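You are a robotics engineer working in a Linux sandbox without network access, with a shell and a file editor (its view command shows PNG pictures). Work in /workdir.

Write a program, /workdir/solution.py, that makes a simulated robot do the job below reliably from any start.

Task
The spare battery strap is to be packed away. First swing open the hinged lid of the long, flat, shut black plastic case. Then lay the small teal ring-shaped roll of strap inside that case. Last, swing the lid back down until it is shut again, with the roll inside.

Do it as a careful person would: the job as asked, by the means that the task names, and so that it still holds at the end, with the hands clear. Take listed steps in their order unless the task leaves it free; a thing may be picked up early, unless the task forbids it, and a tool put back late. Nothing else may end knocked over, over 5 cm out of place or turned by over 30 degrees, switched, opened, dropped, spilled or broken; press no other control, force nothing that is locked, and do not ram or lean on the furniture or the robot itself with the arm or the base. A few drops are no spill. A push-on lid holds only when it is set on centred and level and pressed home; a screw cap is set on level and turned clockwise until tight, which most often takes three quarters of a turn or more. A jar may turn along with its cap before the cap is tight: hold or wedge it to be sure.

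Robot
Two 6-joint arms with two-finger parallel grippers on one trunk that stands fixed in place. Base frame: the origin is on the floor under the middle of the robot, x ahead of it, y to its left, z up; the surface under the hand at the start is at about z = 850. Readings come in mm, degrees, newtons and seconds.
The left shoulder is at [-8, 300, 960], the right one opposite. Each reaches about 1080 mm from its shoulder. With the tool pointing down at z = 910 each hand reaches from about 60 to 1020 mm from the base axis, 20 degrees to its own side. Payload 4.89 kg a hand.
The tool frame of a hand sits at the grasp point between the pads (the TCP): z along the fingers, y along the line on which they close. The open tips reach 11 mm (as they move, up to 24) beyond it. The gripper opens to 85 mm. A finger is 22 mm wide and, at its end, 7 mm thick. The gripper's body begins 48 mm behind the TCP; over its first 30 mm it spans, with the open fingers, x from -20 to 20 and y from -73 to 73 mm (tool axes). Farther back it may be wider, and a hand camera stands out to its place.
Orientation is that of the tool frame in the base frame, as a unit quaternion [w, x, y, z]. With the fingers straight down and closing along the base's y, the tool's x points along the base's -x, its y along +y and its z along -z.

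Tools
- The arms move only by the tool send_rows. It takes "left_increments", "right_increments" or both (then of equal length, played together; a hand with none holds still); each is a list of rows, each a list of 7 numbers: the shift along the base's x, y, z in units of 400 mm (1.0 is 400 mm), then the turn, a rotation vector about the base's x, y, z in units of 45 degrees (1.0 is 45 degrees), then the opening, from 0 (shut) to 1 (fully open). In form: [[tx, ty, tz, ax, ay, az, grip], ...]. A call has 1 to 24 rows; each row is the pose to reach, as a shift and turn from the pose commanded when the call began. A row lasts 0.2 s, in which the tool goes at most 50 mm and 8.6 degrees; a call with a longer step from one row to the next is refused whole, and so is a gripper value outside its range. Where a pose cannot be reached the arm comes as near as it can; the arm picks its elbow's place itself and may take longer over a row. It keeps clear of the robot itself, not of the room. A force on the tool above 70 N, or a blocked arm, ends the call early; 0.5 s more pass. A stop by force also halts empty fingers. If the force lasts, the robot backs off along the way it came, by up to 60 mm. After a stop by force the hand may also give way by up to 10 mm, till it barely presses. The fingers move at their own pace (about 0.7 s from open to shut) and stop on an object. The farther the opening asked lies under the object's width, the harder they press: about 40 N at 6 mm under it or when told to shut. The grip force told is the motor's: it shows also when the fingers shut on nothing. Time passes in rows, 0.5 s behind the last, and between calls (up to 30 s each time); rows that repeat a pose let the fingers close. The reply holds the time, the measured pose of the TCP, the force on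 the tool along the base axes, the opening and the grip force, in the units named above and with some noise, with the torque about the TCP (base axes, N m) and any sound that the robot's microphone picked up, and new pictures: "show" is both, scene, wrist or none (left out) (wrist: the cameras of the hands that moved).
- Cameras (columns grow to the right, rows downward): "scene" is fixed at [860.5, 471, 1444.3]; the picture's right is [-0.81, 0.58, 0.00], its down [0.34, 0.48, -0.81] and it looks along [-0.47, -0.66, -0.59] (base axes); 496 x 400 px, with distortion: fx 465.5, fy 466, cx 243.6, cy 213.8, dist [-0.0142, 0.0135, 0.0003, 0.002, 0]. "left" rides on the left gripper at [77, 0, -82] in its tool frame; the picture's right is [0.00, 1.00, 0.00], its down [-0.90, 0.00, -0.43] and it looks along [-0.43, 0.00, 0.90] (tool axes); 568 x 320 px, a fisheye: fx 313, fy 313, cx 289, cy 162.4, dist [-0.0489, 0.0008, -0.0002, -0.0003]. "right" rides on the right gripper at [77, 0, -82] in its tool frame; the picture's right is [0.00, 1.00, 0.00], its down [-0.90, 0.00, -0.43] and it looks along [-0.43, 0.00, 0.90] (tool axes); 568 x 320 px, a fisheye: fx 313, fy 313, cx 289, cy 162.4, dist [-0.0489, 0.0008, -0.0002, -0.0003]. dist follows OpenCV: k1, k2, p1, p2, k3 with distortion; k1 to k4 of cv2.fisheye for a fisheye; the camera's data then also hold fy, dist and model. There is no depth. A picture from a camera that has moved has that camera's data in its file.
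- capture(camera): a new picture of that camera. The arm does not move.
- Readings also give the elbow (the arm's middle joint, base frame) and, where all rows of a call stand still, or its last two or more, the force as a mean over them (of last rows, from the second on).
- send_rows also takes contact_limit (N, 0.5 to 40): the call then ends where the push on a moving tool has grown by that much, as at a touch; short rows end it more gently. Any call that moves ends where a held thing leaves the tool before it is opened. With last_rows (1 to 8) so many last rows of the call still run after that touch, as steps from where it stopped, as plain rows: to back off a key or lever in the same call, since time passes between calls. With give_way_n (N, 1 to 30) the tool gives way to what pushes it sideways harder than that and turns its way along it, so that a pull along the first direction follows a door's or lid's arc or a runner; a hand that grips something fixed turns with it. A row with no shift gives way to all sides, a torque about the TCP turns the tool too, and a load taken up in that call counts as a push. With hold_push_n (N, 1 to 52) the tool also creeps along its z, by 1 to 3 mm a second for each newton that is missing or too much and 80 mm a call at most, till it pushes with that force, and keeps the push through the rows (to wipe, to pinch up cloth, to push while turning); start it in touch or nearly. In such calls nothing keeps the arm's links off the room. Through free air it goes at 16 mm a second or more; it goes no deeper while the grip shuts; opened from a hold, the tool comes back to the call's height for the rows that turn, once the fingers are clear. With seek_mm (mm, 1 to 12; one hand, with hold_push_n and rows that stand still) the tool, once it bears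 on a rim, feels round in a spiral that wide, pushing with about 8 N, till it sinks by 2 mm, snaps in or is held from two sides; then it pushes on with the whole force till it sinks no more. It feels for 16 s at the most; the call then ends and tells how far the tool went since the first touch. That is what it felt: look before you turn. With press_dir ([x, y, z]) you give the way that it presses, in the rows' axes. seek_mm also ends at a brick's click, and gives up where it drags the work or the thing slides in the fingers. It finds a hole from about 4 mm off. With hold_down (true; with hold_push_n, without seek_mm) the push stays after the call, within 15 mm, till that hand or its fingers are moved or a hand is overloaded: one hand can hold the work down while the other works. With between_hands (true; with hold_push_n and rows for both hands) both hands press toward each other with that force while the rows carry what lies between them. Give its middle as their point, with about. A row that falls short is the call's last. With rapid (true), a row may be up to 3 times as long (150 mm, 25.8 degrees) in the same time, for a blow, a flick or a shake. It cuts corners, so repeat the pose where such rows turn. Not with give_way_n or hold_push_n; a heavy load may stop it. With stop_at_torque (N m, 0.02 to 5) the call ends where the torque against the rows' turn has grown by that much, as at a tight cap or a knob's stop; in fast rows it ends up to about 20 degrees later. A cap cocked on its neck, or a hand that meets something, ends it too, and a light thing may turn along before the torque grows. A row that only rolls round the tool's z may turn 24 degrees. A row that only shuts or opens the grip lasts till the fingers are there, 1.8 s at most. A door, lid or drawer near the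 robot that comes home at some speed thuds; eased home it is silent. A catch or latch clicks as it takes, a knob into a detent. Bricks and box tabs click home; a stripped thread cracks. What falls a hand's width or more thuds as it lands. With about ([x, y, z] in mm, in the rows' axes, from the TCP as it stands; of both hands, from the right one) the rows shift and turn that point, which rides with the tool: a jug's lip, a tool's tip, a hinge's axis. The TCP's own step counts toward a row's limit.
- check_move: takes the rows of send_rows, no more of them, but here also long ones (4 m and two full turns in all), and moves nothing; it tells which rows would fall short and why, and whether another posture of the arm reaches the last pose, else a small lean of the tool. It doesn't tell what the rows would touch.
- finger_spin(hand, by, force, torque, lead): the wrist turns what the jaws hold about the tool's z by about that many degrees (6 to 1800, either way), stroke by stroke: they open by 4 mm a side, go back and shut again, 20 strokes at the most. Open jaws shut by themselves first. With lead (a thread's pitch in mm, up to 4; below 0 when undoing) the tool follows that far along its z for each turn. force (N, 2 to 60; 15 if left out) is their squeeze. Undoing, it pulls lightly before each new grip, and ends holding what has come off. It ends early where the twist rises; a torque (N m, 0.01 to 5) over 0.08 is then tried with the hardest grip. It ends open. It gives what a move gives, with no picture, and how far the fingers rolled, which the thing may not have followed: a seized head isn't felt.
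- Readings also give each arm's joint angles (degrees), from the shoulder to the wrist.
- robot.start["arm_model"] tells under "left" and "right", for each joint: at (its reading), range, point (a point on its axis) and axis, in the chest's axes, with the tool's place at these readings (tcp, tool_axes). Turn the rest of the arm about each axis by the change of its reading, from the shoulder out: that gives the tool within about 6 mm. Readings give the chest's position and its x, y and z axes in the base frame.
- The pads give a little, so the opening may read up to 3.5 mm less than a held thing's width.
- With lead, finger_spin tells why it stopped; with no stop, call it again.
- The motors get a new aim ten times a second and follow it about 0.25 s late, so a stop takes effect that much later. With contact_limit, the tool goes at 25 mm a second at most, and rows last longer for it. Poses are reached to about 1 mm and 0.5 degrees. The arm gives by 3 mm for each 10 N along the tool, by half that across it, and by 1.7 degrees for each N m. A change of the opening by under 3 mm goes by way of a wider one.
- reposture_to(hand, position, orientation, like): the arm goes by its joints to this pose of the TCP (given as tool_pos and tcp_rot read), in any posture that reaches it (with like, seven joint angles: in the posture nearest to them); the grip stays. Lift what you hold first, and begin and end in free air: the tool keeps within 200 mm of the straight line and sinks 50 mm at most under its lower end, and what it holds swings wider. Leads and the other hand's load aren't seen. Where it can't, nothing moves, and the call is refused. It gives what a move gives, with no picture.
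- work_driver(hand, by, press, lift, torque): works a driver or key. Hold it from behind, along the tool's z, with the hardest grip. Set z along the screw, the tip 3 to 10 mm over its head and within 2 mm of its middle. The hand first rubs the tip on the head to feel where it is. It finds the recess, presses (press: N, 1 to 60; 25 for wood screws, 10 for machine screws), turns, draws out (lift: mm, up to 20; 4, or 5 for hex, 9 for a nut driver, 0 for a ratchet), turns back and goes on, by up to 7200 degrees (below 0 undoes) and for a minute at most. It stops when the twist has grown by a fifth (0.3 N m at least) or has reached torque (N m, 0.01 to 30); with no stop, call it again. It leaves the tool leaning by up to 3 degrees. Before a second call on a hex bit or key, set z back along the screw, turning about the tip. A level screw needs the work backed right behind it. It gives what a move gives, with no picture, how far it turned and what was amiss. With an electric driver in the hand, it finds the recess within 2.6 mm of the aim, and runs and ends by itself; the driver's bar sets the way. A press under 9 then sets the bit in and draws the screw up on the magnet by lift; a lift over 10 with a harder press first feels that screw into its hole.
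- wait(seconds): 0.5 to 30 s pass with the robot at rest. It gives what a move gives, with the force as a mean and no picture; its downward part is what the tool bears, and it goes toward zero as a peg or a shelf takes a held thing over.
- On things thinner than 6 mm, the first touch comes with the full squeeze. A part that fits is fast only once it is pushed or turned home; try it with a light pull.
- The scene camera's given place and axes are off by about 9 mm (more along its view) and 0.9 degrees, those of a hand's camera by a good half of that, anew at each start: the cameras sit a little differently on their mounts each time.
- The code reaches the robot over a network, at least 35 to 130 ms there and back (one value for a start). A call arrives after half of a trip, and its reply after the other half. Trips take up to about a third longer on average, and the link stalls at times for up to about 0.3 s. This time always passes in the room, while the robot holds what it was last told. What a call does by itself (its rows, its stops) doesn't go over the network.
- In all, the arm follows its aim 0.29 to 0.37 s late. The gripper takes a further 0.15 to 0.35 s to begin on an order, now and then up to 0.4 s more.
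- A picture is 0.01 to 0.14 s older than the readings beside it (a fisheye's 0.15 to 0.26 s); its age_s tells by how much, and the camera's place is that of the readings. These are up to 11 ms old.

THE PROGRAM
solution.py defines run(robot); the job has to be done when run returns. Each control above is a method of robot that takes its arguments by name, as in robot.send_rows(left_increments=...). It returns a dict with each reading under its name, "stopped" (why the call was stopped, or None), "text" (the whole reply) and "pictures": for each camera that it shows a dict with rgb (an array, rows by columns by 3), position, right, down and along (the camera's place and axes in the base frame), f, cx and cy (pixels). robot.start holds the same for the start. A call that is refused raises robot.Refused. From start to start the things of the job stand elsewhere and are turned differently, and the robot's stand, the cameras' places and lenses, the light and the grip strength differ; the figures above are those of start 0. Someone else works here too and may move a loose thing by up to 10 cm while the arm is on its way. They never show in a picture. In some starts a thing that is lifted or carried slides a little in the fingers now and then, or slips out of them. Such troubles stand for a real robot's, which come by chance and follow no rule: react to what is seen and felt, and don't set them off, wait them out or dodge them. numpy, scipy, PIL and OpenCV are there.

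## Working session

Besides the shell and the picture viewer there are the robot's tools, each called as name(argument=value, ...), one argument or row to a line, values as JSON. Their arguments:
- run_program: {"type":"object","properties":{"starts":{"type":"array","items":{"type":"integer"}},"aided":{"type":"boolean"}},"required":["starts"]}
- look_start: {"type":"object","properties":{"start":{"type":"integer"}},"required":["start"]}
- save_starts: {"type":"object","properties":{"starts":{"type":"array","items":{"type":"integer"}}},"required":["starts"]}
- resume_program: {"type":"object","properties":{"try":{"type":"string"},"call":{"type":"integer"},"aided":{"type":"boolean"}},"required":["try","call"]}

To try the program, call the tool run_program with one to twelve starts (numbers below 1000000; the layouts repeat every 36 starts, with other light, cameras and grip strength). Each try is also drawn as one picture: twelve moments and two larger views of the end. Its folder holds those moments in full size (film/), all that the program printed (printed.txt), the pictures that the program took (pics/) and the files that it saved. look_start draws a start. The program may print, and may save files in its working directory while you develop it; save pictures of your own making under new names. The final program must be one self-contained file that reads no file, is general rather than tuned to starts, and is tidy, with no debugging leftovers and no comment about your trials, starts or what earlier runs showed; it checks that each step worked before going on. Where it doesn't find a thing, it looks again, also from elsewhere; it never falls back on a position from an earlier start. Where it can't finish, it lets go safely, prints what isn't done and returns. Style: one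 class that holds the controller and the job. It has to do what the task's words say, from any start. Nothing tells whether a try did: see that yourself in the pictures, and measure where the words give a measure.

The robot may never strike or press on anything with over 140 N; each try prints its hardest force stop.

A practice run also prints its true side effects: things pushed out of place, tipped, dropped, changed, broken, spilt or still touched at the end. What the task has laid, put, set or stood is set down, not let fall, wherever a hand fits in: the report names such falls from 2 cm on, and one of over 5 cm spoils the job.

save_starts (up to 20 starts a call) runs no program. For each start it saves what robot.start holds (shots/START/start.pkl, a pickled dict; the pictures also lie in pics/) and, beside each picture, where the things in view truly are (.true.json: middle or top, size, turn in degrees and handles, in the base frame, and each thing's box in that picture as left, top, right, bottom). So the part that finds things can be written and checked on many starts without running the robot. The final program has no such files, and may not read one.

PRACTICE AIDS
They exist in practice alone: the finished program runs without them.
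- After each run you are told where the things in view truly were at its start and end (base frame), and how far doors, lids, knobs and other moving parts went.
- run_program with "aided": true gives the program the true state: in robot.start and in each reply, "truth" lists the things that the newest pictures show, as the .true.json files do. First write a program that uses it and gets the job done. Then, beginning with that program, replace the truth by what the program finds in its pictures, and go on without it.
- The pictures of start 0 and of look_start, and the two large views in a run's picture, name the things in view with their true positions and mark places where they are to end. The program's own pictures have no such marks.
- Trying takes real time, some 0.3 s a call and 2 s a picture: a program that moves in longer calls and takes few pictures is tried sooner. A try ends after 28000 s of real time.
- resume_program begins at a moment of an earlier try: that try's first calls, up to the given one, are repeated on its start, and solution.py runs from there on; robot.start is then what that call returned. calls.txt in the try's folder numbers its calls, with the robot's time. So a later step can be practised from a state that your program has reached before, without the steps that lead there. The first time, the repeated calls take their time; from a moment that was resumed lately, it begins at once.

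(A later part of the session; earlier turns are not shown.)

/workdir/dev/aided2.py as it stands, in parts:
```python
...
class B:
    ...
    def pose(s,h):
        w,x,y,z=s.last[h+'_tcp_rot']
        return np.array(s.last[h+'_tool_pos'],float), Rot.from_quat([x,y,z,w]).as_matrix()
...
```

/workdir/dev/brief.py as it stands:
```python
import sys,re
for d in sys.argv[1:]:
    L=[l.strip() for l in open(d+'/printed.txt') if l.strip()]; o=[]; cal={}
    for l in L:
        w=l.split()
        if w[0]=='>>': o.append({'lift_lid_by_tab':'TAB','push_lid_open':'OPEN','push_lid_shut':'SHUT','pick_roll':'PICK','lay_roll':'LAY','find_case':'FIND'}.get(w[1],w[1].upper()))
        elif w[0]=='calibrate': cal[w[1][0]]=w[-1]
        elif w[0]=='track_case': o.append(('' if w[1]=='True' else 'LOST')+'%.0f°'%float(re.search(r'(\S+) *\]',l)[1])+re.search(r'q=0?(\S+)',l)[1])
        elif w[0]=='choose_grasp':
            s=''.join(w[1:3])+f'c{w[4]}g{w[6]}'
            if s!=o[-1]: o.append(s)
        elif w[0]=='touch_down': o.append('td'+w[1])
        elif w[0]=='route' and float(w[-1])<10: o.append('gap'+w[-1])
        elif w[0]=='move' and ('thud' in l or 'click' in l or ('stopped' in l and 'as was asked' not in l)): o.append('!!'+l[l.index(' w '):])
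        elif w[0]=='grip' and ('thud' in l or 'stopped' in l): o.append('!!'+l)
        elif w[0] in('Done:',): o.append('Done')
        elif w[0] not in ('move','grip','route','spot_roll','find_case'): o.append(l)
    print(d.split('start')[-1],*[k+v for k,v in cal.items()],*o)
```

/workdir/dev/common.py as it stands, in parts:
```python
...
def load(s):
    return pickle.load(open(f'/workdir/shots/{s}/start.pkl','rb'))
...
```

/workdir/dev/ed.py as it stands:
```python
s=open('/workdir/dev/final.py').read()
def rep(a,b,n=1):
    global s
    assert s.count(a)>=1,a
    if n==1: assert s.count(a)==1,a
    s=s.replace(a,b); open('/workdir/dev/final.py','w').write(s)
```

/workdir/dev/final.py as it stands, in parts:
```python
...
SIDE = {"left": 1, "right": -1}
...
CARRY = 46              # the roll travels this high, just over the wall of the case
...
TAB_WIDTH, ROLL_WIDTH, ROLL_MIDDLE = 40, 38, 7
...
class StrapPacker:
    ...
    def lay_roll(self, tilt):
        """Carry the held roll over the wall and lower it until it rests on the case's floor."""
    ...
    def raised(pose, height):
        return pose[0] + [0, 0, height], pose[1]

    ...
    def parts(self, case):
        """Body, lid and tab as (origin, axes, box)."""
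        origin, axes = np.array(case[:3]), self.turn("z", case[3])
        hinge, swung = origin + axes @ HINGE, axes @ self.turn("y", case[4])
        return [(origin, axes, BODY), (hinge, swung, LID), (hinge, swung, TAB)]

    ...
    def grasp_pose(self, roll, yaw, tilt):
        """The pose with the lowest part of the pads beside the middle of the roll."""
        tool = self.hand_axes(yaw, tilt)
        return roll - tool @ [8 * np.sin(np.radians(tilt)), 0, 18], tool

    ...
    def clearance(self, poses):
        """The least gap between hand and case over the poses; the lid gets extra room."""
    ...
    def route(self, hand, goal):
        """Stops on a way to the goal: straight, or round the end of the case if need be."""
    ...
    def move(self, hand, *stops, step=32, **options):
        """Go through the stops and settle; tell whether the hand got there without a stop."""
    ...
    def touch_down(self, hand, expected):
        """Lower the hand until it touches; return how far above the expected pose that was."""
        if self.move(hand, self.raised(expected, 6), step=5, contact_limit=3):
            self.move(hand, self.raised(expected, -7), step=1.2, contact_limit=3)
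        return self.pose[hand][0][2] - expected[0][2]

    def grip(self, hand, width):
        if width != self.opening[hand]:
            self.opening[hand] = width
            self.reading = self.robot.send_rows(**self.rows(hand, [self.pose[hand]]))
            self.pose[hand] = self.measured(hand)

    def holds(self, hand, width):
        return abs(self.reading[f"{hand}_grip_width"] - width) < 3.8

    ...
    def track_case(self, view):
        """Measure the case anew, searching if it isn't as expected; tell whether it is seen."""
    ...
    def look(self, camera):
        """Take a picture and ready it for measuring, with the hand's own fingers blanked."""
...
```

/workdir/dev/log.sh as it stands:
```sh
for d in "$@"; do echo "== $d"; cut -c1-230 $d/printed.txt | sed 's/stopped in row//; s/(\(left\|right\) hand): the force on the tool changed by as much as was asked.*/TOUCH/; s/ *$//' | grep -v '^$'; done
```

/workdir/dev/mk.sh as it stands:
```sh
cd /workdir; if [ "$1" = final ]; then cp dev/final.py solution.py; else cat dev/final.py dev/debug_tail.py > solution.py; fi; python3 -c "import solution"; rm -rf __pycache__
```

```bash
cd /workdir; python3 dev/brief.py runs/011_*; bash dev/log.sh runs/011_start38 runs/011_start56 | sed -n '/==/p;/pick_roll/,/push_lid_shut/p'
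```

```text
38 l1.00 r0.98 FIND -0°.81 TAB -0°.86 53°.90 OPEN 92°.98 PICK (15,20)c0.0g45 (15,20)c0.0g34 td2.3 PICK (15,20)c0.0g80 td2.5 LAY 92°.97 td-0.1 92°1.00 SHUT -0°.79 Done
43 l1.00 r1.00 FIND 0°.80 TAB -0°.84 53°.88 OPEN 91°.93 PICK (15,30)c0.5g188 (15,20)c0.0g186 td3.0 LAY 91°.91 td0.1 91°.91 SHUT -0°.86 Done
45 l1.00 r0.98 FIND -0°.92 TAB 1°.82 54°.95 OPEN 89°.98 PICK (-15,10)c0.0g64 (-15,10)c0.0g69 td3.1 LAY 89°.94 td0.1 89°.99 SHUT 0°.93 Done
46 l1.00 r1.00 FIND -1°.89 TAB 0°.81 52°.96 OPEN 91°.92 PICK (-15,10)c0.0g87 (-15,10)c0.0g85 td2.7 LAY 91°.99 td-0.1 91°.90 SHUT -0°.94 Done
49 l0.96 r0.98 FIND -0°.94 TAB 0°.82 51°.95 OPEN 89°.92 PICK (-90,20)c0.0g18 (-90,20)c0.0g17 td2.4 LAY 89°.97 td0.2 89°.91 SHUT 1°.92 Done
55 l0.96 r0.96 FIND -1°.82 TAB -0°.86 52°.93 OPEN 92°.93 PICK (0,10)c0.6g241 (0,10)c0.3g242 td2.4 LAY 92°.95 td0.2 92°.96 SHUT -1°.83 Done
56 l1.00 r1.00 FIND -0°.83 TAB 0°.85 50°.96 OPEN 90°.90 PICK (-15,20)c0.0g57 td4.1 LAY 90°.92 !! w 0.0  stopped in row 11 (left hand): the held thing left the tool; the commanded pose is now the measured one PICK (-15,20)c0.0g119 (-15,20)c0.0g118 td4.1 LAY 90°.93 td0.0 90°.92 SHUT 1°.86 Done
62 l1.00 r0.98 FIND -1°.87 TAB -0°.82 52°.94 OPEN 92°.98 PICK (75,10)c1.0g185 (90,10)c0.1g185 td2.7 LAY 92°.99 td0.2 92°.94 SHUT -0°.89 Done
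== runs/011_start38
>> pick_roll t 70.2
   choose_grasp (15, 20) clutter 0.0 gap 45
   route 1 gap 13
   spot_roll [919.    1.5 855.6]
   choose_grasp (15, 20) clutter 0.0 gap 34
   route 1 gap 36
   move left [915.6  -0.1 871.8] err 9.3 F [0.3 0.1 1. ] w 58.2   10 TOUCH
   touch_down 2.3 at [915.6  -0.1 871.8]
   spot_roll None
   grip left 58 -> 58.2 0.1N
   grip left 85 -> 85.3 0.1N
   spot_roll [952.5  44.  855.6]
>> pick_roll t 98.9
   choose_grasp (15, 20) clutter 0.0 gap 80
   route 1 gap 37
   move left [947.6  44.8 957.7] err 2.4 F [-0.5 -0.6  0.2] w 85.3
   spot_roll [952.5  43.5 855.6]
   choose_grasp (15, 20) clutter 0.0 gap 80
   route 1 gap 80
   move left [947.6  44.7 957.8] err 2.7 F [ 0.7  0.3 -0.3] w 58.3
   move left [948.8  43.6 872. ] err 9.6 F [-0.1 -0.3  0. ] w 58.3   11 TOUCH
   touch_down 2.5 at [948.8  43.6 872. ]
   spot_roll [954.   45.  855.6]
   grip left 0 -> 38.4 42.4N
>> lay_roll t 120.5
   track_case True [ 672.1 -170.3  848.4   -0.7   91.7] q=0.97 other 92 0.97
   route 3 gap 16
   move left [ 669.6 -120.3  879.4] err 6.9 F [-0.2  0.3  0.1] w 38.4   12 TOUCH
   touch_down -0.1 at [ 669.6 -120.3  879.4]
   grip left 58 -> 58.3 0.0N
   grip left 58 -> 58.3 0.0N
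   grip left 85 -> 85.0 0.0N
   spot_roll [ 677.5 -121.   855.4]
   route 1 gap 36
   track_case True [ 671.1 -174.   848.7   -0.4   91.8] q=1.00 other 92 1.00
   spot_roll [ 677.5 -118.5  855.7]
>> push_lid_shut t 151.8
== runs/011_start56
>> pick_roll t 67.0
   choose_grasp (-15, 20) clutter 0.0 gap 57
   route 1 gap 12
   spot_roll [923.5 -15.  853.8]
   choose_grasp (-15, 20) clutter 0.0 gap 57
   route 1 gap 60
   move left [920.5 -14.2 871.8] err 11.1 F [0.4 0.9 1.1] w 58.3   9 TOUCH
   touch_down 4.1 at [920.5 -14.2 871.8]
   spot_roll [926.5 -15.  853.8]
   grip left 0 -> 38.0 41.9N
>> lay_roll t 96.4
   track_case True [ 671.5 -177.3  846.9    0.2   90.4] q=0.92 other 90 0.92
   route 3 gap 18
   move left [885.1  63.3 919.9] err 289.1 F [ 0.9  0.2 -0.4] w 0.0   11 (left hand): the held thing left the tool; the commanded pose is now the measured one
   grip left 58 -> 58.3 0.0N
   grip left 85 -> 85.3 0.0N
   spot_roll [941.   53.5 853.9]
>> pick_roll t 104.2
   choose_grasp (-15, 20) clutter 0.0 gap 119
   route 1 gap 100
   spot_roll [940.   53.5 853.9]
   choose_grasp (-15, 20) clutter 0.0 gap 118
   route 1 gap 120
   move left [938.1  54.1 956.6] err 1.6 F [-0.3 -0.2  0.2] w 58.4
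   move left [937.9  53.8 873.9] err 1.5 F [ 0.1 -0.7  0.5] w 58.4
   move left [937.1  54.1 871.9] err 11.1 F [ 0.5 -0.1  1.5] w 58.4   7 TOUCH
   touch_down 4.1 at [937.1  54.1 871.9]
   spot_roll [941.5  54.  853.9]
   grip left 0 -> 38.4 41.4N
>> lay_roll t 125.8
   track_case True [ 671.6 -177.3  847.     0.2   90.4] q=0.93 other 90 0.93
   route 3 gap 18
   move left [ 669.3 -127.8  886.9] err 1.8 F [0.6 0.3 0.1] w 38.4
   move left [ 668.8 -127.   879.9] err 7.1 F [-0.1 -0.6  1.2] w 38.4   12 TOUCH
   touch_down 0.0 at [ 668.8 -127.   879.9]
   grip left 58 -> 58.1 0.1N
   grip left 58 -> 58.1 0.1N
   move left [ 667.4 -128.1  955.9] err 2.1 F [ 0.   0.9 -0.3] w 58.1
   grip left 85 -> 85.1 0.0N
   spot_roll [ 674.  -126.5  854. ]
   route 1 gap 35
   move left [400.  200.7 957.5] err 1.7 F [-0.4 -0.4 -0.4] w 85.1
   move left [ 401.   201.2 1120.7] err 1.7 F [ 0.1  0.4 -0.5] w 85.1
   move right [ 609.  -178.  1107.2] err 1.6 F [-0.1 -0.5 -0.5] w 85.5
   track_case True [ 672.5 -176.7  847.5    0.    89.8] q=0.92 other 90 0.92
   spot_roll [ 671.5 -125.   854.5]
>> push_lid_shut t 157.5
```

```bash
cd /workdir/dev; python3 - <<'EOF'
from ed import rep
import ed
rep('if abs(self.touch_down(hand, self.raised(grasp, -4))) > 6:','if abs(self.touch_down(hand, self.raised(grasp, -2))) > 6.5:')
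rep('home[0][2]) < 4.5','home[0][2]) < 6')
rep('self.raised(home, -7), step=0.5','self.raised(home, -8), step=0.5')
a=ed.s.index('    def lay_roll'); b=ed.s.index('    def let_go')
rep(ed.s[a:b],'''    def lay_roll(self, tilt):
        """Carry the held roll over the wall and release it once it rests on the case's floor."""
        hand, height = self.carrier, self.pose[self.carrier][0][2]
        for _ in range(3):
            self.track_case(self.look(self.opener))
            goal = self.laying_pose(tilt)
            above = self.raised(goal, height - goal[0][2])
            self.move(hand, *self.route(hand, above), step=25)
            if self.reading["stopped"] or not self.holds(hand, ROLL_WIDTH):
                return
            if self.touch_down(hand, self.raised(above, FLOOR - CARRY)) < 20:
                self.grip(hand, ROLL_WIDTH + 20)
                return
            self.move(hand, above, step=12)

''')
rep('''    @staticmethod
    def hand_balls''','''    def laying_pose(self, tilt):
        """The pose that has the roll on the case's floor and leaves the hand the most room."""
        origin, axes, _ = self.parts(self.case)[0]
        spots = [origin + axes @ [x, 50 * SIDE[self.carrier], FLOOR + ROLL_MIDDLE]
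                 for x in range(-15, 16, 5)]
        return max((self.grasp_pose(spot, self.case[3], tilt) for spot in spots),
                   key=lambda pose: self.clearance([pose, self.raised(pose, CARRY)]))

    @staticmethod
    def hand_balls''')
rep('HOLLOW = np.array([[-53, -128, 4], [53, 128, 34]])\n','FLOOR = 4\n')
rep('HOLLOW[1, :2] - 8','BODY[1, :2] - 14')
rep('if hand == self.carrier and self.holds(hand, ROLL_WIDTH):','if self.opening[hand] == 0 and self.reading[f"{hand}_grip_width"] > 5:')
rep('Set down the roll if it is still held, open','Set down what is still held, open')
EOF
bash mk.sh; python3 - <<'EOF'
from common import *
for h in ('left','right'):
    P=np.array([load(s)[h+'_tool_pos'] for s in range(36)]); print(h,P.min(0),P.max(0))
EOF
```

```text
left [ 373.6   13.4 1130.9] [ 573.5  238.4 1236. ]
right [ 427.4 -458.5 1130.8] [ 603.9 -235.1 1233.9]
```

run_program(
  starts=[37,39,40,41,44,47,48,50,51,52,53,54],
)

```text
start 37: the program ran to its end; ended at 319 s after 213 calls; force stops 0; side effects: none; picture: runs/012_start37/film.png
truly, at the start (base frame, mm): battery case lid middle [669.0, -175.0, 888.0], turned to -0.0 degrees (shut 0.0, open 92.0); hook and loop roll middle [687.0, 47.0, 856.0], turned -139.0 degrees; battery case top [669.0, -175.0, 854.0], turned -90.0 degrees; transmitter power switch middle [807.0, -533.0, 1042.0], slid to 0.0 (shut 0.0, open 8.0); steering wheel middle [766.0, -594.0, 1002.0], turned to 0.0 degrees (shut 0.0, open 35.0); steering trim knob middle [807.0, -582.0, 1043.0], turned to -0.0 degrees (shut -90.0, open 90.0); pliers handle middle [489.0, 242.0, 858.0], turned to 0.0 degrees (shut 0.0, open 32.0); pliers middle [496.0, 273.0, 857.0], turned -153.0 degrees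; throttle trigger middle [810.0, -541.0, 951.0], turned to -0.0 degrees (shut 0.0, open 24.0); radio transmitter middle [810.0, -568.0, 966.0], turned -90.0 degrees; battery case middle [669.0, -175.0, 867.0], turned -90.0 degrees; hex driver middle [689.0, 217.0, 859.0], turned 1.0 degrees; charging lead plug middle [765.0, -273.0, 853.0], turned 0.0 degrees; front wheel middle [478.0, 403.0, 896.0], turned -86.0 degrees; red charging lead middle [823.0, -365.0, 853.0]; black charging lead middle [826.0, -358.0, 854.0]
truly, at the end (base frame, mm): battery case lid middle [731.0, -174.0, 946.0], turned to 91.2 degrees (shut 0.0, open 92.0); hook and loop roll middle [686.0, -31.0, 870.0], turned -177.0 degrees; battery case top [670.0, -174.0, 854.0], turned -90.0 degrees; pliers handle middle [489.0, 242.0, 858.0], turned to 0.0 degrees (shut 0.0, open 32.0); pliers middle [496.0, 273.0, 857.0], turned -153.0 degrees; front wheel middle [478.0, 403.0, 896.0], turned -86.0 degrees; hex driver middle [689.0, 217.0, 859.0], turned 1.0 degrees; transmitter power switch middle [807.0, -533.0, 1042.0], slid to 0.0 (shut 0.0, open 8.0); red battery lead middle [494.0, 479.0, 908.0]; right front battery strap middle [499.0, 490.0, 895.0], turned -90.0 degrees; right battery plug middle [494.0, 510.0, 907.0], turned 4.0 degrees; steering wheel middle [766.0, -594.0, 1002.0], turned to 0.0 degrees (shut 0.0, open 35.0); steering trim knob middle [807.0, -582.0, 1043.0], turned to -0.0 degrees (shut -90.0, open 90.0); battery case middle [670.0, -174.0, 867.0], turned -90.0 degrees; pack A connector middle [493.0, 534.0, 907.0], turned to -0.0 degrees (shut 0.0, open 40.0); throttle trigger middle [810.0, -541.0, 951.0], turned to -0.0 degrees (shut 0.0, open 24.0)
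truly, parts that move: battery case lid turns from 0 (shut) to 92 (open) degrees: -0 at the start, -0 to 91.2 on the way, 91.2 at the end; transmitter power switch slides from 0 (shut) to 8 (open) mm: 0 at the start, 0 to 0 on the way, 0 at the end; steering wheel turns from 0 (shut) to 35 (open) degrees: 0 at the start, 0 to 0 on the way, 0 at the end; steering trim knob turns from -90 (shut) to 90 (open) degrees: -0 at the start, -0 to -0 on the way, -0 at the end; pliers handle turns from 0 (shut) to 32 (open) degrees: 0 at the start, 0 to 0 on the way, 0 at the end; throttle trigger turns from 0 (shut) to 24 (open) degrees: -0 at the start, -0 to -0 on the way, -0 at the end; right body post turns from -90 (shut) to 90 (open) degrees: -0 at the start, -0 to -0 on the way, -0 at the end; left body post turns from -90 (shut) to 90 (open) degrees: -0 at the start, -0 to -0 on the way, -0 at the end

start 39: the program ran to its end; ended at 152 s after 70 calls; force stops 0; side effects: none; picture: runs/012_start39/film.png
truly, at the start (base frame, mm): battery case lid middle [569.0, -175.0, 888.0], turned to -0.0 degrees (shut 0.0, open 92.0); hook and loop roll middle [894.0, 52.0, 856.0], turned 60.0 degrees; battery case top [569.0, -175.0, 854.0], turned -90.0 degrees; transmitter power switch middle [707.0, -533.0, 1042.0], slid to 0.0 (shut 0.0, open 8.0); steering trim knob middle [707.0, -582.0, 1043.0], turned to -0.0 degrees (shut -90.0, open 90.0); steering wheel middle [666.0, -594.0, 1002.0], turned to 0.0 degrees (shut 0.0, open 35.0); throttle trigger middle [710.0, -541.0, 951.0], turned to -0.0 degrees (shut 0.0, open 24.0); radio transmitter middle [710.0, -568.0, 966.0], turned -90.0 degrees; charging lead plug middle [665.0, -273.0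, 853.0], turned 0.0 degrees; red charging lead middle [723.0, -365.0, 853.0]; black charging lead middle [726.0, -358.0, 854.0]; battery case middle [569.0, -175.0, 867.0], turned -90.0 degrees; pack C connector middle [656.0, -161.0, 879.0], turned to -0.0 degrees (shut 0.0, open 40.0); battery pack middle [656.0, -147.0, 869.0], turned -90.0 degrees; charger stop key middle [844.0, -337.0, 900.0], slid to -0.0 (shut 0.0, open 2.0); charger start key middle [844.0, -306.0, 900.0], slid to -0.0 (shut 0.0, open 2.0)
truly, at the end (base frame, mm): battery case lid middle [567.0, -175.0, 888.0], turned to -0.0 degrees (shut 0.0, open 92.0); hook and loop roll middle [552.0, -126.0, 860.0], turned 30.0 degrees; battery case top [568.0, -175.0, 854.0], turned -90.0 degrees; battery case middle [568.0, -175.0, 867.0], turned -90.0 degrees; pliers handle middle [389.0, 242.0, 858.0], turned to 0.0 degrees (shut 0.0, open 32.0); pliers middle [396.0, 273.0, 857.0], turned -153.0 degrees; pack C connector middle [656.0, -161.0, 879.0], turned to -0.0 degrees (shut 0.0, open 40.0); battery pack middle [656.0, -147.0, 869.0], turned -90.0 degrees; body clip middle [524.0, 363.0, 914.0], turned -144.0 degrees; left body post middle [526.0, 359.0, 909.0], turned to -0.0 degrees (shut -90.0, open 90.0); hex driver middle [589.0, 217.0, 859.0], turned 1.0 degrees; charging lead plug middle [665.0, -273.0, 853.0], turned 0.0 degrees; pack D connector middle [756.0, -161.0, 879.0], turned to -0.0 degrees (shut 0.0, open 40.0); nylon spacer middle [623.0, 164.0, 852.0], turned -86.0 degrees; battery pack middle [756.0, -147.0, 869.0], turned -90.0 degrees; left steering knuckle middle [575.0, 415.0, 896.0], turned to 0.0 degrees (shut -14.0, open 14.0)
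truly, parts that move: battery case lid turns from 0 (shut) to 92 (open) degrees: -0 at the start, -0 to 90.1 on the way, -0 at the end; transmitter power switch slides from 0 (shut) to 8 (open) mm: 0 at the start, 0 to 0 on the way, 0 at the end; steering trim knob turns from -90 (shut) to 90 (open) degrees: -0 at the start, -0 to -0 on the way, -0 at the end; steering wheel turns from 0 (shut) to 35 (open) degrees: 0 at the start, 0 to 0 on the way, 0 at the end; throttle trigger turns from 0 (shut) to 24 (open) degrees: -0 at the start, -0 to -0 on the way, -0 at the end; pack C connector turns from 0 (shut) to 40 (open) degrees: -0 at the start, -0 to -0 on the way, -0 at the end; charger stop key slides from 0 (shut) to 2 (open) mm: -0 at the start, -0 to -0 on the way, -0 at the end; charger start key slides from 0 (shut) to 2 (open) mm: -0 at the start, -0 to -0 on the way, -0 at the end

start 40: the program ran to its end; ended at 162 s after 81 calls; force stops 0; side effects: none; picture: runs/012_start40/film.png
truly, at the start (base frame, mm): battery case lid middle [569.0, -225.0, 888.0], turned to -0.0 degrees (shut 0.0, open 92.0); hook and loop roll middle [809.0, -10.0, 856.0], turned 26.0 degrees; battery case top [569.0, -225.0, 854.0], turned -90.0 degrees; hex driver middle [589.0, 167.0, 859.0], turned 1.0 degrees; pliers handle middle [389.0, 192.0, 858.0], turned to 0.0 degrees (shut 0.0, open 32.0); pliers middle [396.0, 223.0, 857.0], turned -153.0 degrees; body clip middle [431.0, 304.0, 914.0], turned -65.0 degrees; right body post middle [435.0, 305.0, 909.0], turned to -0.0 degrees (shut -90.0, open 90.0); left body post middle [526.0, 309.0, 909.0], turned to -0.0 degrees (shut -90.0, open 90.0); body clip middle [524.0, 313.0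, 914.0], turned -144.0 degrees; battery case middle [569.0, -225.0, 867.0], turned -90.0 degrees; pack C connector middle [656.0, -211.0, 879.0], turned to -0.0 degrees (shut 0.0, open 40.0); battery pack middle [656.0, -197.0, 869.0], turned -90.0 degrees; transmitter power switch middle [707.0, -583.0, 1042.0], slid to 0.0 (shut 0.0, open 8.0); front wheel middle [378.0, 353.0, 896.0], turned -86.0 degrees; left steering knuckle middle [575.0, 365.0, 896.0], turned to 0.0 degrees (shut -14.0, open 14.0)
truly, at the end (base frame, mm): battery case lid middle [570.0, -225.0, 888.0], turned to -0.0 degrees (shut 0.0, open 92.0); hook and loop roll middle [551.0, -153.0, 860.0], turned 35.0 degrees; battery case top [570.0, -225.0, 854.0], turned -90.0 degrees; battery case middle [570.0, -225.0, 867.0], turned -90.0 degrees; pliers handle middle [389.0, 192.0, 858.0], turned to 0.0 degrees (shut 0.0, open 32.0); pliers middle [396.0, 223.0, 857.0], turned -153.0 degrees; body clip middle [524.0, 313.0, 914.0], turned -144.0 degrees; left body post middle [526.0, 309.0, 909.0], turned to -0.0 degrees (shut -90.0, open 90.0); front wheel middle [378.0, 353.0, 896.0], turned -86.0 degrees; pack C connector middle [656.0, -211.0, 879.0], turned to -0.0 degrees (shut 0.0, open 40.0); battery pack middle [656.0, -197.0, 869.0], turned -90.0 degrees; hex driver middle [589.0, 167.0, 859.0], turned 1.0 degrees; charging lead plug middle [665.0, -323.0, 853.0], turned 0.0 degrees; left steering knuckle middle [575.0, 365.0, 896.0], turned to 0.0 degrees (shut -14.0, open 14.0); front wheel middle [581.0, 366.0, 896.0], turned 94.0 degrees; pack D connector middle [756.0, -211.0, 879.0], turned to -0.0 degrees (shut 0.0, open 40.0)
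truly, parts that move: battery case lid turns from 0 (shut) to 92 (open) degrees: -0 at the start, -0 to 90.6 on the way, -0 at the end; pliers handle turns from 0 (shut) to 32 (open) degrees: 0 at the start, 0 to 0 on the way, 0 at the end; right body post turns from -90 (shut) to 90 (open) degrees: -0 at the start, -0 to -0 on the way, -0 at the end; left body post turns from -90 (shut) to 90 (open) degrees: -0 at the start, -0 to -0 on the way, -0 at the end; pack C connector turns from 0 (shut) to 40 (open) degrees: -0 at the start, -0 to -0 on the way, -0 at the end; transmitter power switch slides from 0 (shut) to 8 (open) mm: 0 at the start, 0 to 0 on the way, 0 at the end; left steering knuckle turns from -14 (shut) to 14 (open) degrees: 0 at the start, 0 to 0 on the way, 0 at the end; right front axle turns from 0 (shut) to 360 (open) degrees: -0 at the start, -0 to -0 on the way, -0 at the end

start 41: the program ran to its end; ended at 178 s after 85 calls; force stops 0; side effects: none; picture: runs/012_start41/film.png
truly, at the start (base frame, mm): battery case lid middle [619.0, -175.0, 888.0], turned to -0.0 degrees (shut 0.0, open 92.0); hook and loop roll middle [879.0, 108.0, 856.0], turned -176.0 degrees; battery case top [619.0, -175.0, 854.0], turned -90.0 degrees; transmitter power switch middle [757.0, -533.0, 1042.0], slid to 0.0 (shut 0.0, open 8.0); steering wheel middle [716.0, -594.0, 1002.0], turned to 0.0 degrees (shut 0.0, open 35.0); steering trim knob middle [757.0, -582.0, 1043.0], turned to -0.0 degrees (shut -90.0, open 90.0); throttle trigger middle [760.0, -541.0, 951.0], turned to -0.0 degrees (shut 0.0, open 24.0); radio transmitter middle [760.0, -568.0, 966.0], turned -90.0 degrees; charging lead plug middle [715.0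, -273.0, 853.0], turned 0.0 degrees; red charging lead middle [773.0, -365.0, 853.0]; black charging lead middle [776.0, -358.0, 854.0]; battery case middle [619.0, -175.0, 867.0], turned -90.0 degrees; pack C connector middle [706.0, -161.0, 879.0], turned to -0.0 degrees (shut 0.0, open 40.0); battery pack middle [706.0, -147.0, 869.0], turned -90.0 degrees; pliers handle middle [439.0, 242.0, 858.0], turned to 0.0 degrees (shut 0.0, open 32.0); charger stop key middle [894.0, -337.0, 900.0], slid to -0.0 (shut 0.0, open 2.0)
truly, at the end (base frame, mm): battery case lid middle [618.0, -175.0, 888.0], turned to -0.0 degrees (shut 0.0, open 92.0); hook and loop roll middle [610.0, -121.0, 860.0], turned -150.0 degrees; battery case top [619.0, -175.0, 854.0], turned -90.0 degrees; battery case middle [619.0, -175.0, 867.0], turned -90.0 degrees; pliers handle middle [439.0, 242.0, 858.0], turned to 0.0 degrees (shut 0.0, open 32.0); pliers middle [446.0, 273.0, 857.0], turned -153.0 degrees; pack C connector middle [706.0, -161.0, 879.0], turned to -0.0 degrees (shut 0.0, open 40.0); battery pack middle [706.0, -147.0, 869.0], turned -90.0 degrees; front wheel middle [428.0, 403.0, 896.0], turned -86.0 degrees; body clip middle [574.0, 363.0, 914.0], turned -144.0 degrees; left body post middle [576.0, 359.0, 909.0], turned to -0.0 degrees (shut -90.0, open 90.0); charging lead plug middle [715.0, -273.0, 853.0], turned 0.0 degrees; hex driver middle [639.0, 217.0, 859.0], turned 1.0 degrees; pack D connector middle [806.0, -161.0, 879.0], turned to -0.0 degrees (shut 0.0, open 40.0); battery pack middle [806.0, -147.0, 869.0], turned -90.0 degrees; right front battery strap middle [449.0, 490.0, 895.0], turned -90.0 degrees
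truly, parts that move: battery case lid turns from 0 (shut) to 92 (open) degrees: -0 at the start, -0 to 91.6 on the way, -0 at the end; transmitter power switch slides from 0 (shut) to 8 (open) mm: 0 at the start, 0 to 0 on the way, 0 at the end; steering wheel turns from 0 (shut) to 35 (open) degrees: 0 at the start, 0 to 0 on the way, 0 at the end; steering trim knob turns from -90 (shut) to 90 (open) degrees: -0 at the start, -0 to -0 on the way, -0 at the end; throttle trigger turns from 0 (shut) to 24 (open) degrees: -0 at the start, -0 to -0 on the way, -0 at the end; pack C connector turns from 0 (shut) to 40 (open) degrees: -0 at the start, -0 to -0 on the way, -0 at the end; pliers handle turns from 0 (shut) to 32 (open) degrees: 0 at the start, 0 to 0 on the way, 0 at the end; charger stop key slides from 0 (shut) to 2 (open) mm: -0 at the start, -0 to -0 on the way, -0 at the end

start 44: the program ran to its end; ended at 144 s after 63 calls; force stops 0; side effects: none; picture: runs/012_start44/film.png
truly, at the start (base frame, mm): battery case lid middle [619.0, -125.0, 888.0], turned to -0.0 degrees (shut 0.0, open 92.0); hook and loop roll middle [713.0, 137.0, 856.0], turned -172.0 degrees; battery case top [619.0, -125.0, 854.0], turned -90.0 degrees; transmitter power switch middle [757.0, -483.0, 1042.0], slid to 0.0 (shut 0.0, open 8.0); steering trim knob middle [757.0, -532.0, 1043.0], turned to -0.0 degrees (shut -90.0, open 90.0); steering wheel middle [715.0, -544.0, 1002.0], turned to 0.0 degrees (shut 0.0, open 35.0); throttle trigger middle [760.0, -491.0, 951.0], turned to -0.0 degrees (shut 0.0, open 24.0); radio transmitter middle [760.0, -518.0, 966.0], turned -90.0 degrees; red charging lead middle [773.0, -315.0,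 853.0]; black charging lead middle [776.0, -309.0, 854.0]; charging lead plug middle [715.0, -223.0, 853.0], turned 0.0 degrees; hex driver middle [639.0, 267.0, 859.0], turned 1.0 degrees; body clip middle [481.0, 404.0, 914.0], turned -65.0 degrees; right body post middle [486.0, 405.0, 909.0], turned to -0.0 degrees (shut -90.0, open 90.0); pliers handle middle [439.0, 292.0, 858.0], turned to 0.0 degrees (shut 0.0, open 32.0); left body post middle [576.0, 409.0, 909.0], turned to -0.0 degrees (shut -90.0, open 90.0)
truly, at the end (base frame, mm): battery case lid middle [620.0, -127.0, 888.0], turned to -0.0 degrees (shut 0.0, open 92.0); hook and loop roll middle [603.0, -79.0, 860.0], turned -157.0 degrees; battery case top [620.0, -127.0, 854.0], turned -90.0 degrees; battery case middle [620.0, -127.0, 867.0], turned -90.0 degrees; pack C connector middle [706.0, -111.0, 879.0], turned to -0.0 degrees (shut 0.0, open 40.0); pliers handle middle [439.0, 292.0, 858.0], turned to 0.0 degrees (shut 0.0, open 32.0); pliers middle [446.0, 323.0, 857.0], turned -153.0 degrees; battery pack middle [706.0, -97.0, 869.0], turned -90.0 degrees; charging lead plug middle [715.0, -223.0, 853.0], turned 0.0 degrees; hex driver middle [639.0, 267.0, 859.0], turned 1.0 degrees; pack D connector middle [806.0, -111.0, 879.0], turned to -0.0 degrees (shut 0.0, open 40.0); body clip middle [574.0, 413.0, 914.0], turned -144.0 degrees; left body post middle [576.0, 409.0, 909.0], turned to -0.0 degrees (shut -90.0, open 90.0); battery pack middle [806.0, -97.0, 869.0], turned -90.0 degrees; nylon spacer middle [673.0, 214.0, 852.0], turned -86.0 degrees; black charging lead middle [776.0, -309.0, 854.0]
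truly, parts that move: battery case lid turns from 0 (shut) to 92 (open) degrees: -0 at the start, -0 to 88.9 on the way, -0 at the end; transmitter power switch slides from 0 (shut) to 8 (open) mm: 0 at the start, 0 to 0 on the way, 0 at the end; steering trim knob turns from -90 (shut) to 90 (open) degrees: -0 at the start, -0 to -0 on the way, -0 at the end; steering wheel turns from 0 (shut) to 35 (open) degrees: 0 at the start, 0 to 0 on the way, 0 at the end; throttle trigger turns from 0 (shut) to 24 (open) degrees: -0 at the start, -0 to -0 on the way, -0 at the end; right body post turns from -90 (shut) to 90 (open) degrees: -0 at the start, -0 to -0 on the way, -0 at the end; pliers handle turns from 0 (shut) to 32 (open) degrees: 0 at the start, 0 to 0 on the way, 0 at the end; left body post turns from -90 (shut) to 90 (open) degrees: -0 at the start, -0 to -0 on the way, -0 at the end

start 47: the program ran to its end; ended at 137 s after 62 calls; force stops 0; side effects: none; picture: runs/012_start47/film.png
truly, at the start (base frame, mm): battery case lid middle [619.0, -175.0, 888.0], turned to -0.0 degrees (shut 0.0, open 92.0); hook and loop roll middle [566.0, 131.0, 856.0], turned 42.0 degrees; battery case top [619.0, -175.0, 854.0], turned -90.0 degrees; battery case middle [619.0, -175.0, 867.0], turned -90.0 degrees; body clip middle [481.0, 354.0, 914.0], turned -65.0 degrees; pliers handle middle [439.0, 242.0, 858.0], turned to 0.0 degrees (shut 0.0, open 32.0); right body post middle [485.0, 355.0, 909.0], turned to -0.0 degrees (shut -90.0, open 90.0); pliers middle [446.0, 273.0, 857.0], turned -153.0 degrees; pack C connector middle [706.0, -161.0, 879.0], turned to -0.0 degrees (shut 0.0, open 40.0); hex driver middle [639.0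, 217.0, 859.0], turned 1.0 degrees; body clip middle [574.0, 363.0, 914.0], turned -144.0 degrees; charging lead plug middle [715.0, -273.0, 853.0], turned 0.0 degrees; left body post middle [576.0, 359.0, 909.0], turned to -0.0 degrees (shut -90.0, open 90.0); transmitter power switch middle [757.0, -533.0, 1042.0], slid to 0.0 (shut 0.0, open 8.0); battery pack middle [706.0, -147.0, 869.0], turned -90.0 degrees; front wheel middle [428.0, 403.0, 896.0], turned -86.0 degrees
truly, at the end (base frame, mm): battery case lid middle [622.0, -176.0, 888.0], turned to -0.0 degrees (shut 0.0, open 92.0); hook and loop roll middle [608.0, -126.0, 860.0], turned 57.0 degrees; battery case top [622.0, -176.0, 854.0], turned -90.0 degrees; battery case middle [622.0, -176.0, 867.0], turned -90.0 degrees; pliers handle middle [439.0, 242.0, 858.0], turned to 0.0 degrees (shut 0.0, open 32.0); pliers middle [446.0, 273.0, 857.0], turned -153.0 degrees; pack C connector middle [706.0, -161.0, 879.0], turned to -0.0 degrees (shut 0.0, open 40.0); battery pack middle [706.0, -147.0, 869.0], turned -90.0 degrees; charging lead plug middle [715.0, -273.0, 853.0], turned 0.0 degrees; body clip middle [574.0, 363.0, 914.0], turned -144.0 degrees; left body post middle [576.0, 359.0, 909.0], turned to -0.0 degrees (shut -90.0, open 90.0); hex driver middle [639.0, 217.0, 859.0], turned 1.0 degrees; pack D connector middle [806.0, -161.0, 879.0], turned to -0.0 degrees (shut 0.0, open 40.0); battery pack middle [806.0, -147.0, 869.0], turned -90.0 degrees; black charging lead middle [776.0, -358.0, 854.0]; red charging lead middle [773.0, -365.0, 853.0]
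truly, parts that move: battery case lid turns from 0 (shut) to 92 (open) degrees: -0 at the start, -0 to 90.6 on the way, -0 at the end; pliers handle turns from 0 (shut) to 32 (open) degrees: 0 at the start, 0 to 0 on the way, 0 at the end; right body post turns from -90 (shut) to 90 (open) degrees: -0 at the start, -0 to -0 on the way, -0 at the end; pack C connector turns from 0 (shut) to 40 (open) degrees: -0 at the start, -0 to -0 on the way, -0 at the end; left body post turns from -90 (shut) to 90 (open) degrees: -0 at the start, -0 to -0 on the way, -0 at the end; transmitter power switch slides from 0 (shut) to 8 (open) mm: 0 at the start, 0 to 0 on the way, 0 at the end; left steering knuckle turns from -14 (shut) to 14 (open) degrees: 0 at the start, 0 to 0 on the way, 0 at the end; pack D connector turns from 0 (shut) to 40 (open) degrees: -0 at the start, -0 to -0 on the way, -0 at the end

start 48: the program ran to its end; ended at 140 s after 63 calls; force stops 0; side effects: none; picture: runs/012_start48/film.png
truly, at the start (base frame, mm): battery case lid middle [619.0, -125.0, 888.0], turned to -0.0 degrees (shut 0.0, open 92.0); hook and loop roll middle [798.0, 143.0, 856.0], turned -96.0 degrees; battery case top [619.0, -125.0, 854.0], turned -90.0 degrees; transmitter power switch middle [757.0, -483.0, 1042.0], slid to 0.0 (shut 0.0, open 8.0); steering trim knob middle [757.0, -532.0, 1043.0], turned to -0.0 degrees (shut -90.0, open 90.0); steering wheel middle [715.0, -544.0, 1002.0], turned to 0.0 degrees (shut 0.0, open 35.0); throttle trigger middle [760.0, -491.0, 951.0], turned to -0.0 degrees (shut 0.0, open 24.0); radio transmitter middle [760.0, -518.0, 966.0], turned -90.0 degrees; hex driver middle [639.0, 267.0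, 859.0], turned 1.0 degrees; red charging lead middle [773.0, -315.0, 853.0]; black charging lead middle [776.0, -309.0, 854.0]; nylon spacer middle [673.0, 214.0, 852.0], turned -86.0 degrees; charging lead plug middle [715.0, -223.0, 853.0], turned 0.0 degrees; pliers handle middle [439.0, 292.0, 858.0], turned to 0.0 degrees (shut 0.0, open 32.0); body clip middle [481.0, 404.0, 914.0], turned -65.0 degrees; right body post middle [486.0, 405.0, 909.0], turned to -0.0 degrees (shut -90.0, open 90.0)
truly, at the end (base frame, mm): battery case lid middle [619.0, -126.0, 888.0], turned to -0.0 degrees (shut 0.0, open 92.0); hook and loop roll middle [607.0, -76.0, 860.0], turned -82.0 degrees; battery case top [619.0, -126.0, 854.0], turned -91.0 degrees; battery case middle [619.0, -126.0, 867.0], turned -91.0 degrees; pack C connector middle [706.0, -111.0, 879.0], turned to -0.0 degrees (shut 0.0, open 40.0); pliers handle middle [439.0, 292.0, 858.0], turned to 0.0 degrees (shut 0.0, open 32.0); battery pack middle [706.0, -97.0, 869.0], turned -90.0 degrees; pliers middle [446.0, 323.0, 857.0], turned -153.0 degrees; charging lead plug middle [715.0, -223.0, 853.0], turned 0.0 degrees; hex driver middle [639.0, 267.0, 859.0], turned 1.0 degrees; pack D connector middle [806.0, -111.0, 879.0], turned to -0.0 degrees (shut 0.0, open 40.0); body clip middle [574.0, 413.0, 914.0], turned -144.0 degrees; left body post middle [576.0, 409.0, 909.0], turned to -0.0 degrees (shut -90.0, open 90.0); battery pack middle [806.0, -97.0, 869.0], turned -90.0 degrees; nylon spacer middle [673.0, 214.0, 852.0], turned -86.0 degrees; black charging lead middle [776.0, -309.0, 854.0]
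truly, parts that move: battery case lid turns from 0 (shut) to 92 (open) degrees: -0 at the start, -0 to 90.8 on the way, -0 at the end; transmitter power switch slides from 0 (shut) to 8 (open) mm: 0 at the start, 0 to 0 on the way, 0 at the end; steering trim knob turns from -90 (shut) to 90 (open) degrees: -0 at the start, -0 to -0 on the way, -0 at the end; steering wheel turns from 0 (shut) to 35 (open) degrees: 0 at the start, 0 to 0 on the way, 0 at the end; throttle trigger turns from 0 (shut) to 24 (open) degrees: -0 at the start, -0 to -0 on the way, -0 at the end; pliers handle turns from 0 (shut) to 32 (open) degrees: 0 at the start, 0 to 0 on the way, 0 at the end; right body post turns from -90 (shut) to 90 (open) degrees: -0 at the start, -0 to -0 on the way, -0 at the end; left body post turns from -90 (shut) to 90 (open) degrees: -0 at the start, -0 to -0 on the way, -0 at the end

start 50: the program ran to its end; ended at 137 s after 61 calls; force stops 0; side effects: none; picture: runs/012_start50/film.png
truly, at the start (base frame, mm): battery case lid middle [669.0, -125.0, 888.0], turned to -0.0 degrees (shut 0.0, open 92.0); hook and loop roll middle [804.0, 218.0, 856.0], turned 172.0 degrees; battery case top [669.0, -125.0, 854.0], turned -90.0 degrees; transmitter power switch middle [807.0, -483.0, 1042.0], slid to 0.0 (shut 0.0, open 8.0); charging lead plug middle [765.0, -223.0, 853.0], turned 0.0 degrees; battery case middle [669.0, -125.0, 867.0], turned -90.0 degrees; steering trim knob middle [807.0, -532.0, 1043.0], turned to -0.0 degrees (shut -90.0, open 90.0); steering wheel middle [765.0, -544.0, 1002.0], turned to 0.0 degrees (shut 0.0, open 35.0); throttle trigger middle [810.0, -491.0, 951.0], turned to -0.0 degrees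 (shut 0.0, open 24.0); pack C connector middle [756.0, -111.0, 879.0], turned to -0.0 degrees (shut 0.0, open 40.0); pliers handle middle [489.0, 292.0, 858.0], turned to 0.0 degrees (shut 0.0, open 32.0); hex driver middle [689.0, 267.0, 859.0], turned 1.0 degrees; red charging lead middle [823.0, -315.0, 853.0]; black charging lead middle [826.0, -309.0, 854.0]; battery pack middle [756.0, -97.0, 869.0], turned -90.0 degrees; radio transmitter middle [810.0, -518.0, 966.0], turned -90.0 degrees
truly, at the end (base frame, mm): battery case lid middle [669.0, -127.0, 888.0], turned to -0.0 degrees (shut 0.0, open 92.0); hook and loop roll middle [654.0, -79.0, 860.0], turned -174.0 degrees; battery case top [670.0, -127.0, 854.0], turned -90.0 degrees; battery case middle [670.0, -127.0, 867.0], turned -90.0 degrees; pack C connector middle [756.0, -111.0, 879.0], turned to -0.0 degrees (shut 0.0, open 40.0); battery pack middle [756.0, -97.0, 869.0], turned -90.0 degrees; pliers handle middle [489.0, 292.0, 858.0], turned to 0.0 degrees (shut 0.0, open 32.0); pliers middle [496.0, 323.0, 857.0], turned -153.0 degrees; charging lead plug middle [765.0, -223.0, 853.0], turned 0.0 degrees; right body post middle [536.0, 405.0, 909.0], turned to -0.0 degrees (shut -90.0, open 90.0); pack D connector middle [856.0, -111.0, 879.0], turned to -0.0 degrees (shut 0.0, open 40.0); front wheel middle [478.0, 453.0, 896.0], turned -86.0 degrees; battery pack middle [856.0, -97.0, 869.0], turned -90.0 degrees; hex driver middle [689.0, 267.0, 859.0], turned 1.0 degrees; body clip middle [624.0, 413.0, 914.0], turned -144.0 degrees; left body post middle [626.0, 409.0, 909.0], turned to -0.0 degrees (shut -90.0, open 90.0)
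truly, parts that move: battery case lid turns from 0 (shut) to 92 (open) degrees: -0 at the start, -0 to 89.2 on the way, -0 at the end; transmitter power switch slides from 0 (shut) to 8 (open) mm: 0 at the start, 0 to 0 on the way, 0 at the end; steering trim knob turns from -90 (shut) to 90 (open) degrees: -0 at the start, -0 to -0 on the way, -0 at the end; steering wheel turns from 0 (shut) to 35 (open) degrees: 0 at the start, 0 to 0 on the way, 0 at the end; throttle trigger turns from 0 (shut) to 24 (open) degrees: -0 at the start, -0 to -0 on the way, -0 at the end; pack C connector turns from 0 (shut) to 40 (open) degrees: -0 at the start, -0 to -0 on the way, -0 at the end; pliers handle turns from 0 (shut) to 32 (open) degrees: 0 at the start, 0 to 0 on the way, 0 at the end; right body post turns from -90 (shut) to 90 (open) degrees: -0 at the start, -0 to -0 on the way, -0 at the end

start 51: the program ran to its end; ended at 145 s after 66 calls; force stops 0; side effects: none; picture: runs/012_start51/film.png
truly, at the start (base frame, mm): battery case lid middle [619.0, -175.0, 888.0], turned to -0.0 degrees (shut 0.0, open 92.0); hook and loop roll middle [592.0, 110.0, 856.0], turned 8.0 degrees; battery case top [619.0, -175.0, 854.0], turned -90.0 degrees; transmitter power switch middle [757.0, -533.0, 1042.0], slid to 0.0 (shut 0.0, open 8.0); battery case middle [619.0, -175.0, 867.0], turned -90.0 degrees; steering wheel middle [716.0, -594.0, 1002.0], turned to 0.0 degrees (shut 0.0, open 35.0); charging lead plug middle [715.0, -273.0, 853.0], turned 0.0 degrees; steering trim knob middle [757.0, -582.0, 1043.0], turned to -0.0 degrees (shut -90.0, open 90.0); pliers handle middle [439.0, 242.0, 858.0], turned to 0.0 degrees (shut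 0.0, open 32.0); throttle trigger middle [760.0, -541.0, 951.0], turned to -0.0 degrees (shut 0.0, open 24.0); pack C connector middle [706.0, -161.0, 879.0], turned to -0.0 degrees (shut 0.0, open 40.0); hex driver middle [639.0, 217.0, 859.0], turned 1.0 degrees; pliers middle [446.0, 273.0, 857.0], turned -153.0 degrees; right body post middle [485.0, 355.0, 909.0], turned to -0.0 degrees (shut -90.0, open 90.0); battery pack middle [706.0, -147.0, 869.0], turned -90.0 degrees; radio transmitter middle [760.0, -568.0, 966.0], turned -90.0 degrees
truly, at the end (base frame, mm): battery case lid middle [619.0, -175.0, 888.0], turned to -0.0 degrees (shut 0.0, open 92.0); hook and loop roll middle [612.0, -219.0, 860.0], turned 24.0 degrees; battery case top [619.0, -175.0, 854.0], turned -90.0 degrees; battery case middle [619.0, -175.0, 867.0], turned -90.0 degrees; pliers handle middle [439.0, 242.0, 858.0], turned to 0.0 degrees (shut 0.0, open 32.0); pliers middle [446.0, 273.0, 857.0], turned -153.0 degrees; pack C connector middle [706.0, -161.0, 879.0], turned to -0.0 degrees (shut 0.0, open 40.0); battery pack middle [706.0, -147.0, 869.0], turned -90.0 degrees; front wheel middle [428.0, 403.0, 896.0], turned -86.0 degrees; charging lead plug middle [715.0, -273.0, 853.0], turned 0.0 degrees; body clip middle [574.0, 363.0, 914.0], turned -144.0 degrees; left body post middle [576.0, 359.0, 909.0], turned to -0.0 degrees (shut -90.0, open 90.0); hex driver middle [639.0, 217.0, 859.0], turned 1.0 degrees; pack D connector middle [806.0, -161.0, 879.0], turned to -0.0 degrees (shut 0.0, open 40.0); battery pack middle [806.0, -147.0, 869.0], turned -90.0 degrees; black charging lead middle [776.0, -358.0, 854.0]
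truly, parts that move: battery case lid turns from 0 (shut) to 92 (open) degrees: -0 at the start, -0 to 90.1 on the way, -0 at the end; transmitter power switch slides from 0 (shut) to 8 (open) mm: 0 at the start, 0 to 0 on the way, 0 at the end; steering wheel turns from 0 (shut) to 35 (open) degrees: 0 at the start, 0 to 0 on the way, 0 at the end; steering trim knob turns from -90 (shut) to 90 (open) degrees: -0 at the start, -0 to -0 on the way, -0 at the end; pliers handle turns from 0 (shut) to 32 (open) degrees: 0 at the start, 0 to 0 on the way, 0 at the end; throttle trigger turns from 0 (shut) to 24 (open) degrees: -0 at the start, -0 to -0 on the way, -0 at the end; pack C connector turns from 0 (shut) to 40 (open) degrees: -0 at the start, -0 to -0 on the way, -0 at the end; right body post turns from -90 (shut) to 90 (open) degrees: -0 at the start, -0 to -0 on the way, -0 at the end

start 52: the program ran to its end; ended at 140 s after 61 calls; force stops 0; side effects: none; picture: runs/012_start52/film.png
truly, at the start (base frame, mm): battery case lid middle [569.0, -225.0, 888.0], turned to -0.0 degrees (shut 0.0, open 92.0); hook and loop roll middle [538.0, 23.0, 856.0], turned -119.0 degrees; battery case top [569.0, -225.0, 854.0], turned -90.0 degrees; transmitter power switch middle [707.0, -583.0, 1042.0], slid to 0.0 (shut 0.0, open 8.0); steering trim knob middle [707.0, -632.0, 1043.0], turned to -0.0 degrees (shut -90.0, open 90.0); steering wheel middle [666.0, -644.0, 1002.0], turned to 0.0 degrees (shut 0.0, open 35.0); throttle trigger middle [710.0, -591.0, 951.0], turned to -0.0 degrees (shut 0.0, open 24.0); radio transmitter middle [710.0, -618.0, 966.0], turned -90.0 degrees; charging lead plug middle [665.0, -323.0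, 853.0], turned 0.0 degrees; red charging lead middle [723.0, -415.0, 853.0]; black charging lead middle [726.0, -408.0, 854.0]; pack C connector middle [656.0, -211.0, 879.0], turned to -0.0 degrees (shut 0.0, open 40.0); charger stop key middle [844.0, -387.0, 900.0], slid to -0.0 (shut 0.0, open 2.0); battery case middle [569.0, -225.0, 867.0], turned -90.0 degrees; charger start key middle [844.0, -356.0, 900.0], slid to -0.0 (shut 0.0, open 2.0); battery pack middle [656.0, -197.0, 869.0], turned -90.0 degrees
truly, at the end (base frame, mm): battery case lid middle [571.0, -226.0, 888.0], turned to -0.0 degrees (shut 0.0, open 92.0); hook and loop roll middle [554.0, -177.0, 860.0], turned -104.0 degrees; battery case top [572.0, -226.0, 854.0], turned -90.0 degrees; battery case middle [572.0, -226.0, 867.0], turned -90.0 degrees; pliers handle middle [389.0, 192.0, 858.0], turned to 0.0 degrees (shut 0.0, open 32.0); pliers middle [396.0, 223.0, 857.0], turned -153.0 degrees; body clip middle [524.0, 313.0, 914.0], turned -144.0 degrees; left body post middle [526.0, 309.0, 909.0], turned to -0.0 degrees (shut -90.0, open 90.0); pack C connector middle [656.0, -211.0, 879.0], turned to -0.0 degrees (shut 0.0, open 40.0); battery pack middle [656.0, -197.0, 869.0], turned -90.0 degrees; hex driver middle [589.0, 167.0, 859.0], turned 1.0 degrees; charging lead plug middle [665.0, -323.0, 853.0], turned 0.0 degrees; left steering knuckle middle [575.0, 365.0, 896.0], turned to 0.0 degrees (shut -14.0, open 14.0); front wheel middle [581.0, 366.0, 896.0], turned 94.0 degrees; pack D connector middle [756.0, -211.0, 879.0], turned to -0.0 degrees (shut 0.0, open 40.0); battery pack middle [756.0, -197.0, 869.0], turned -90.0 degrees
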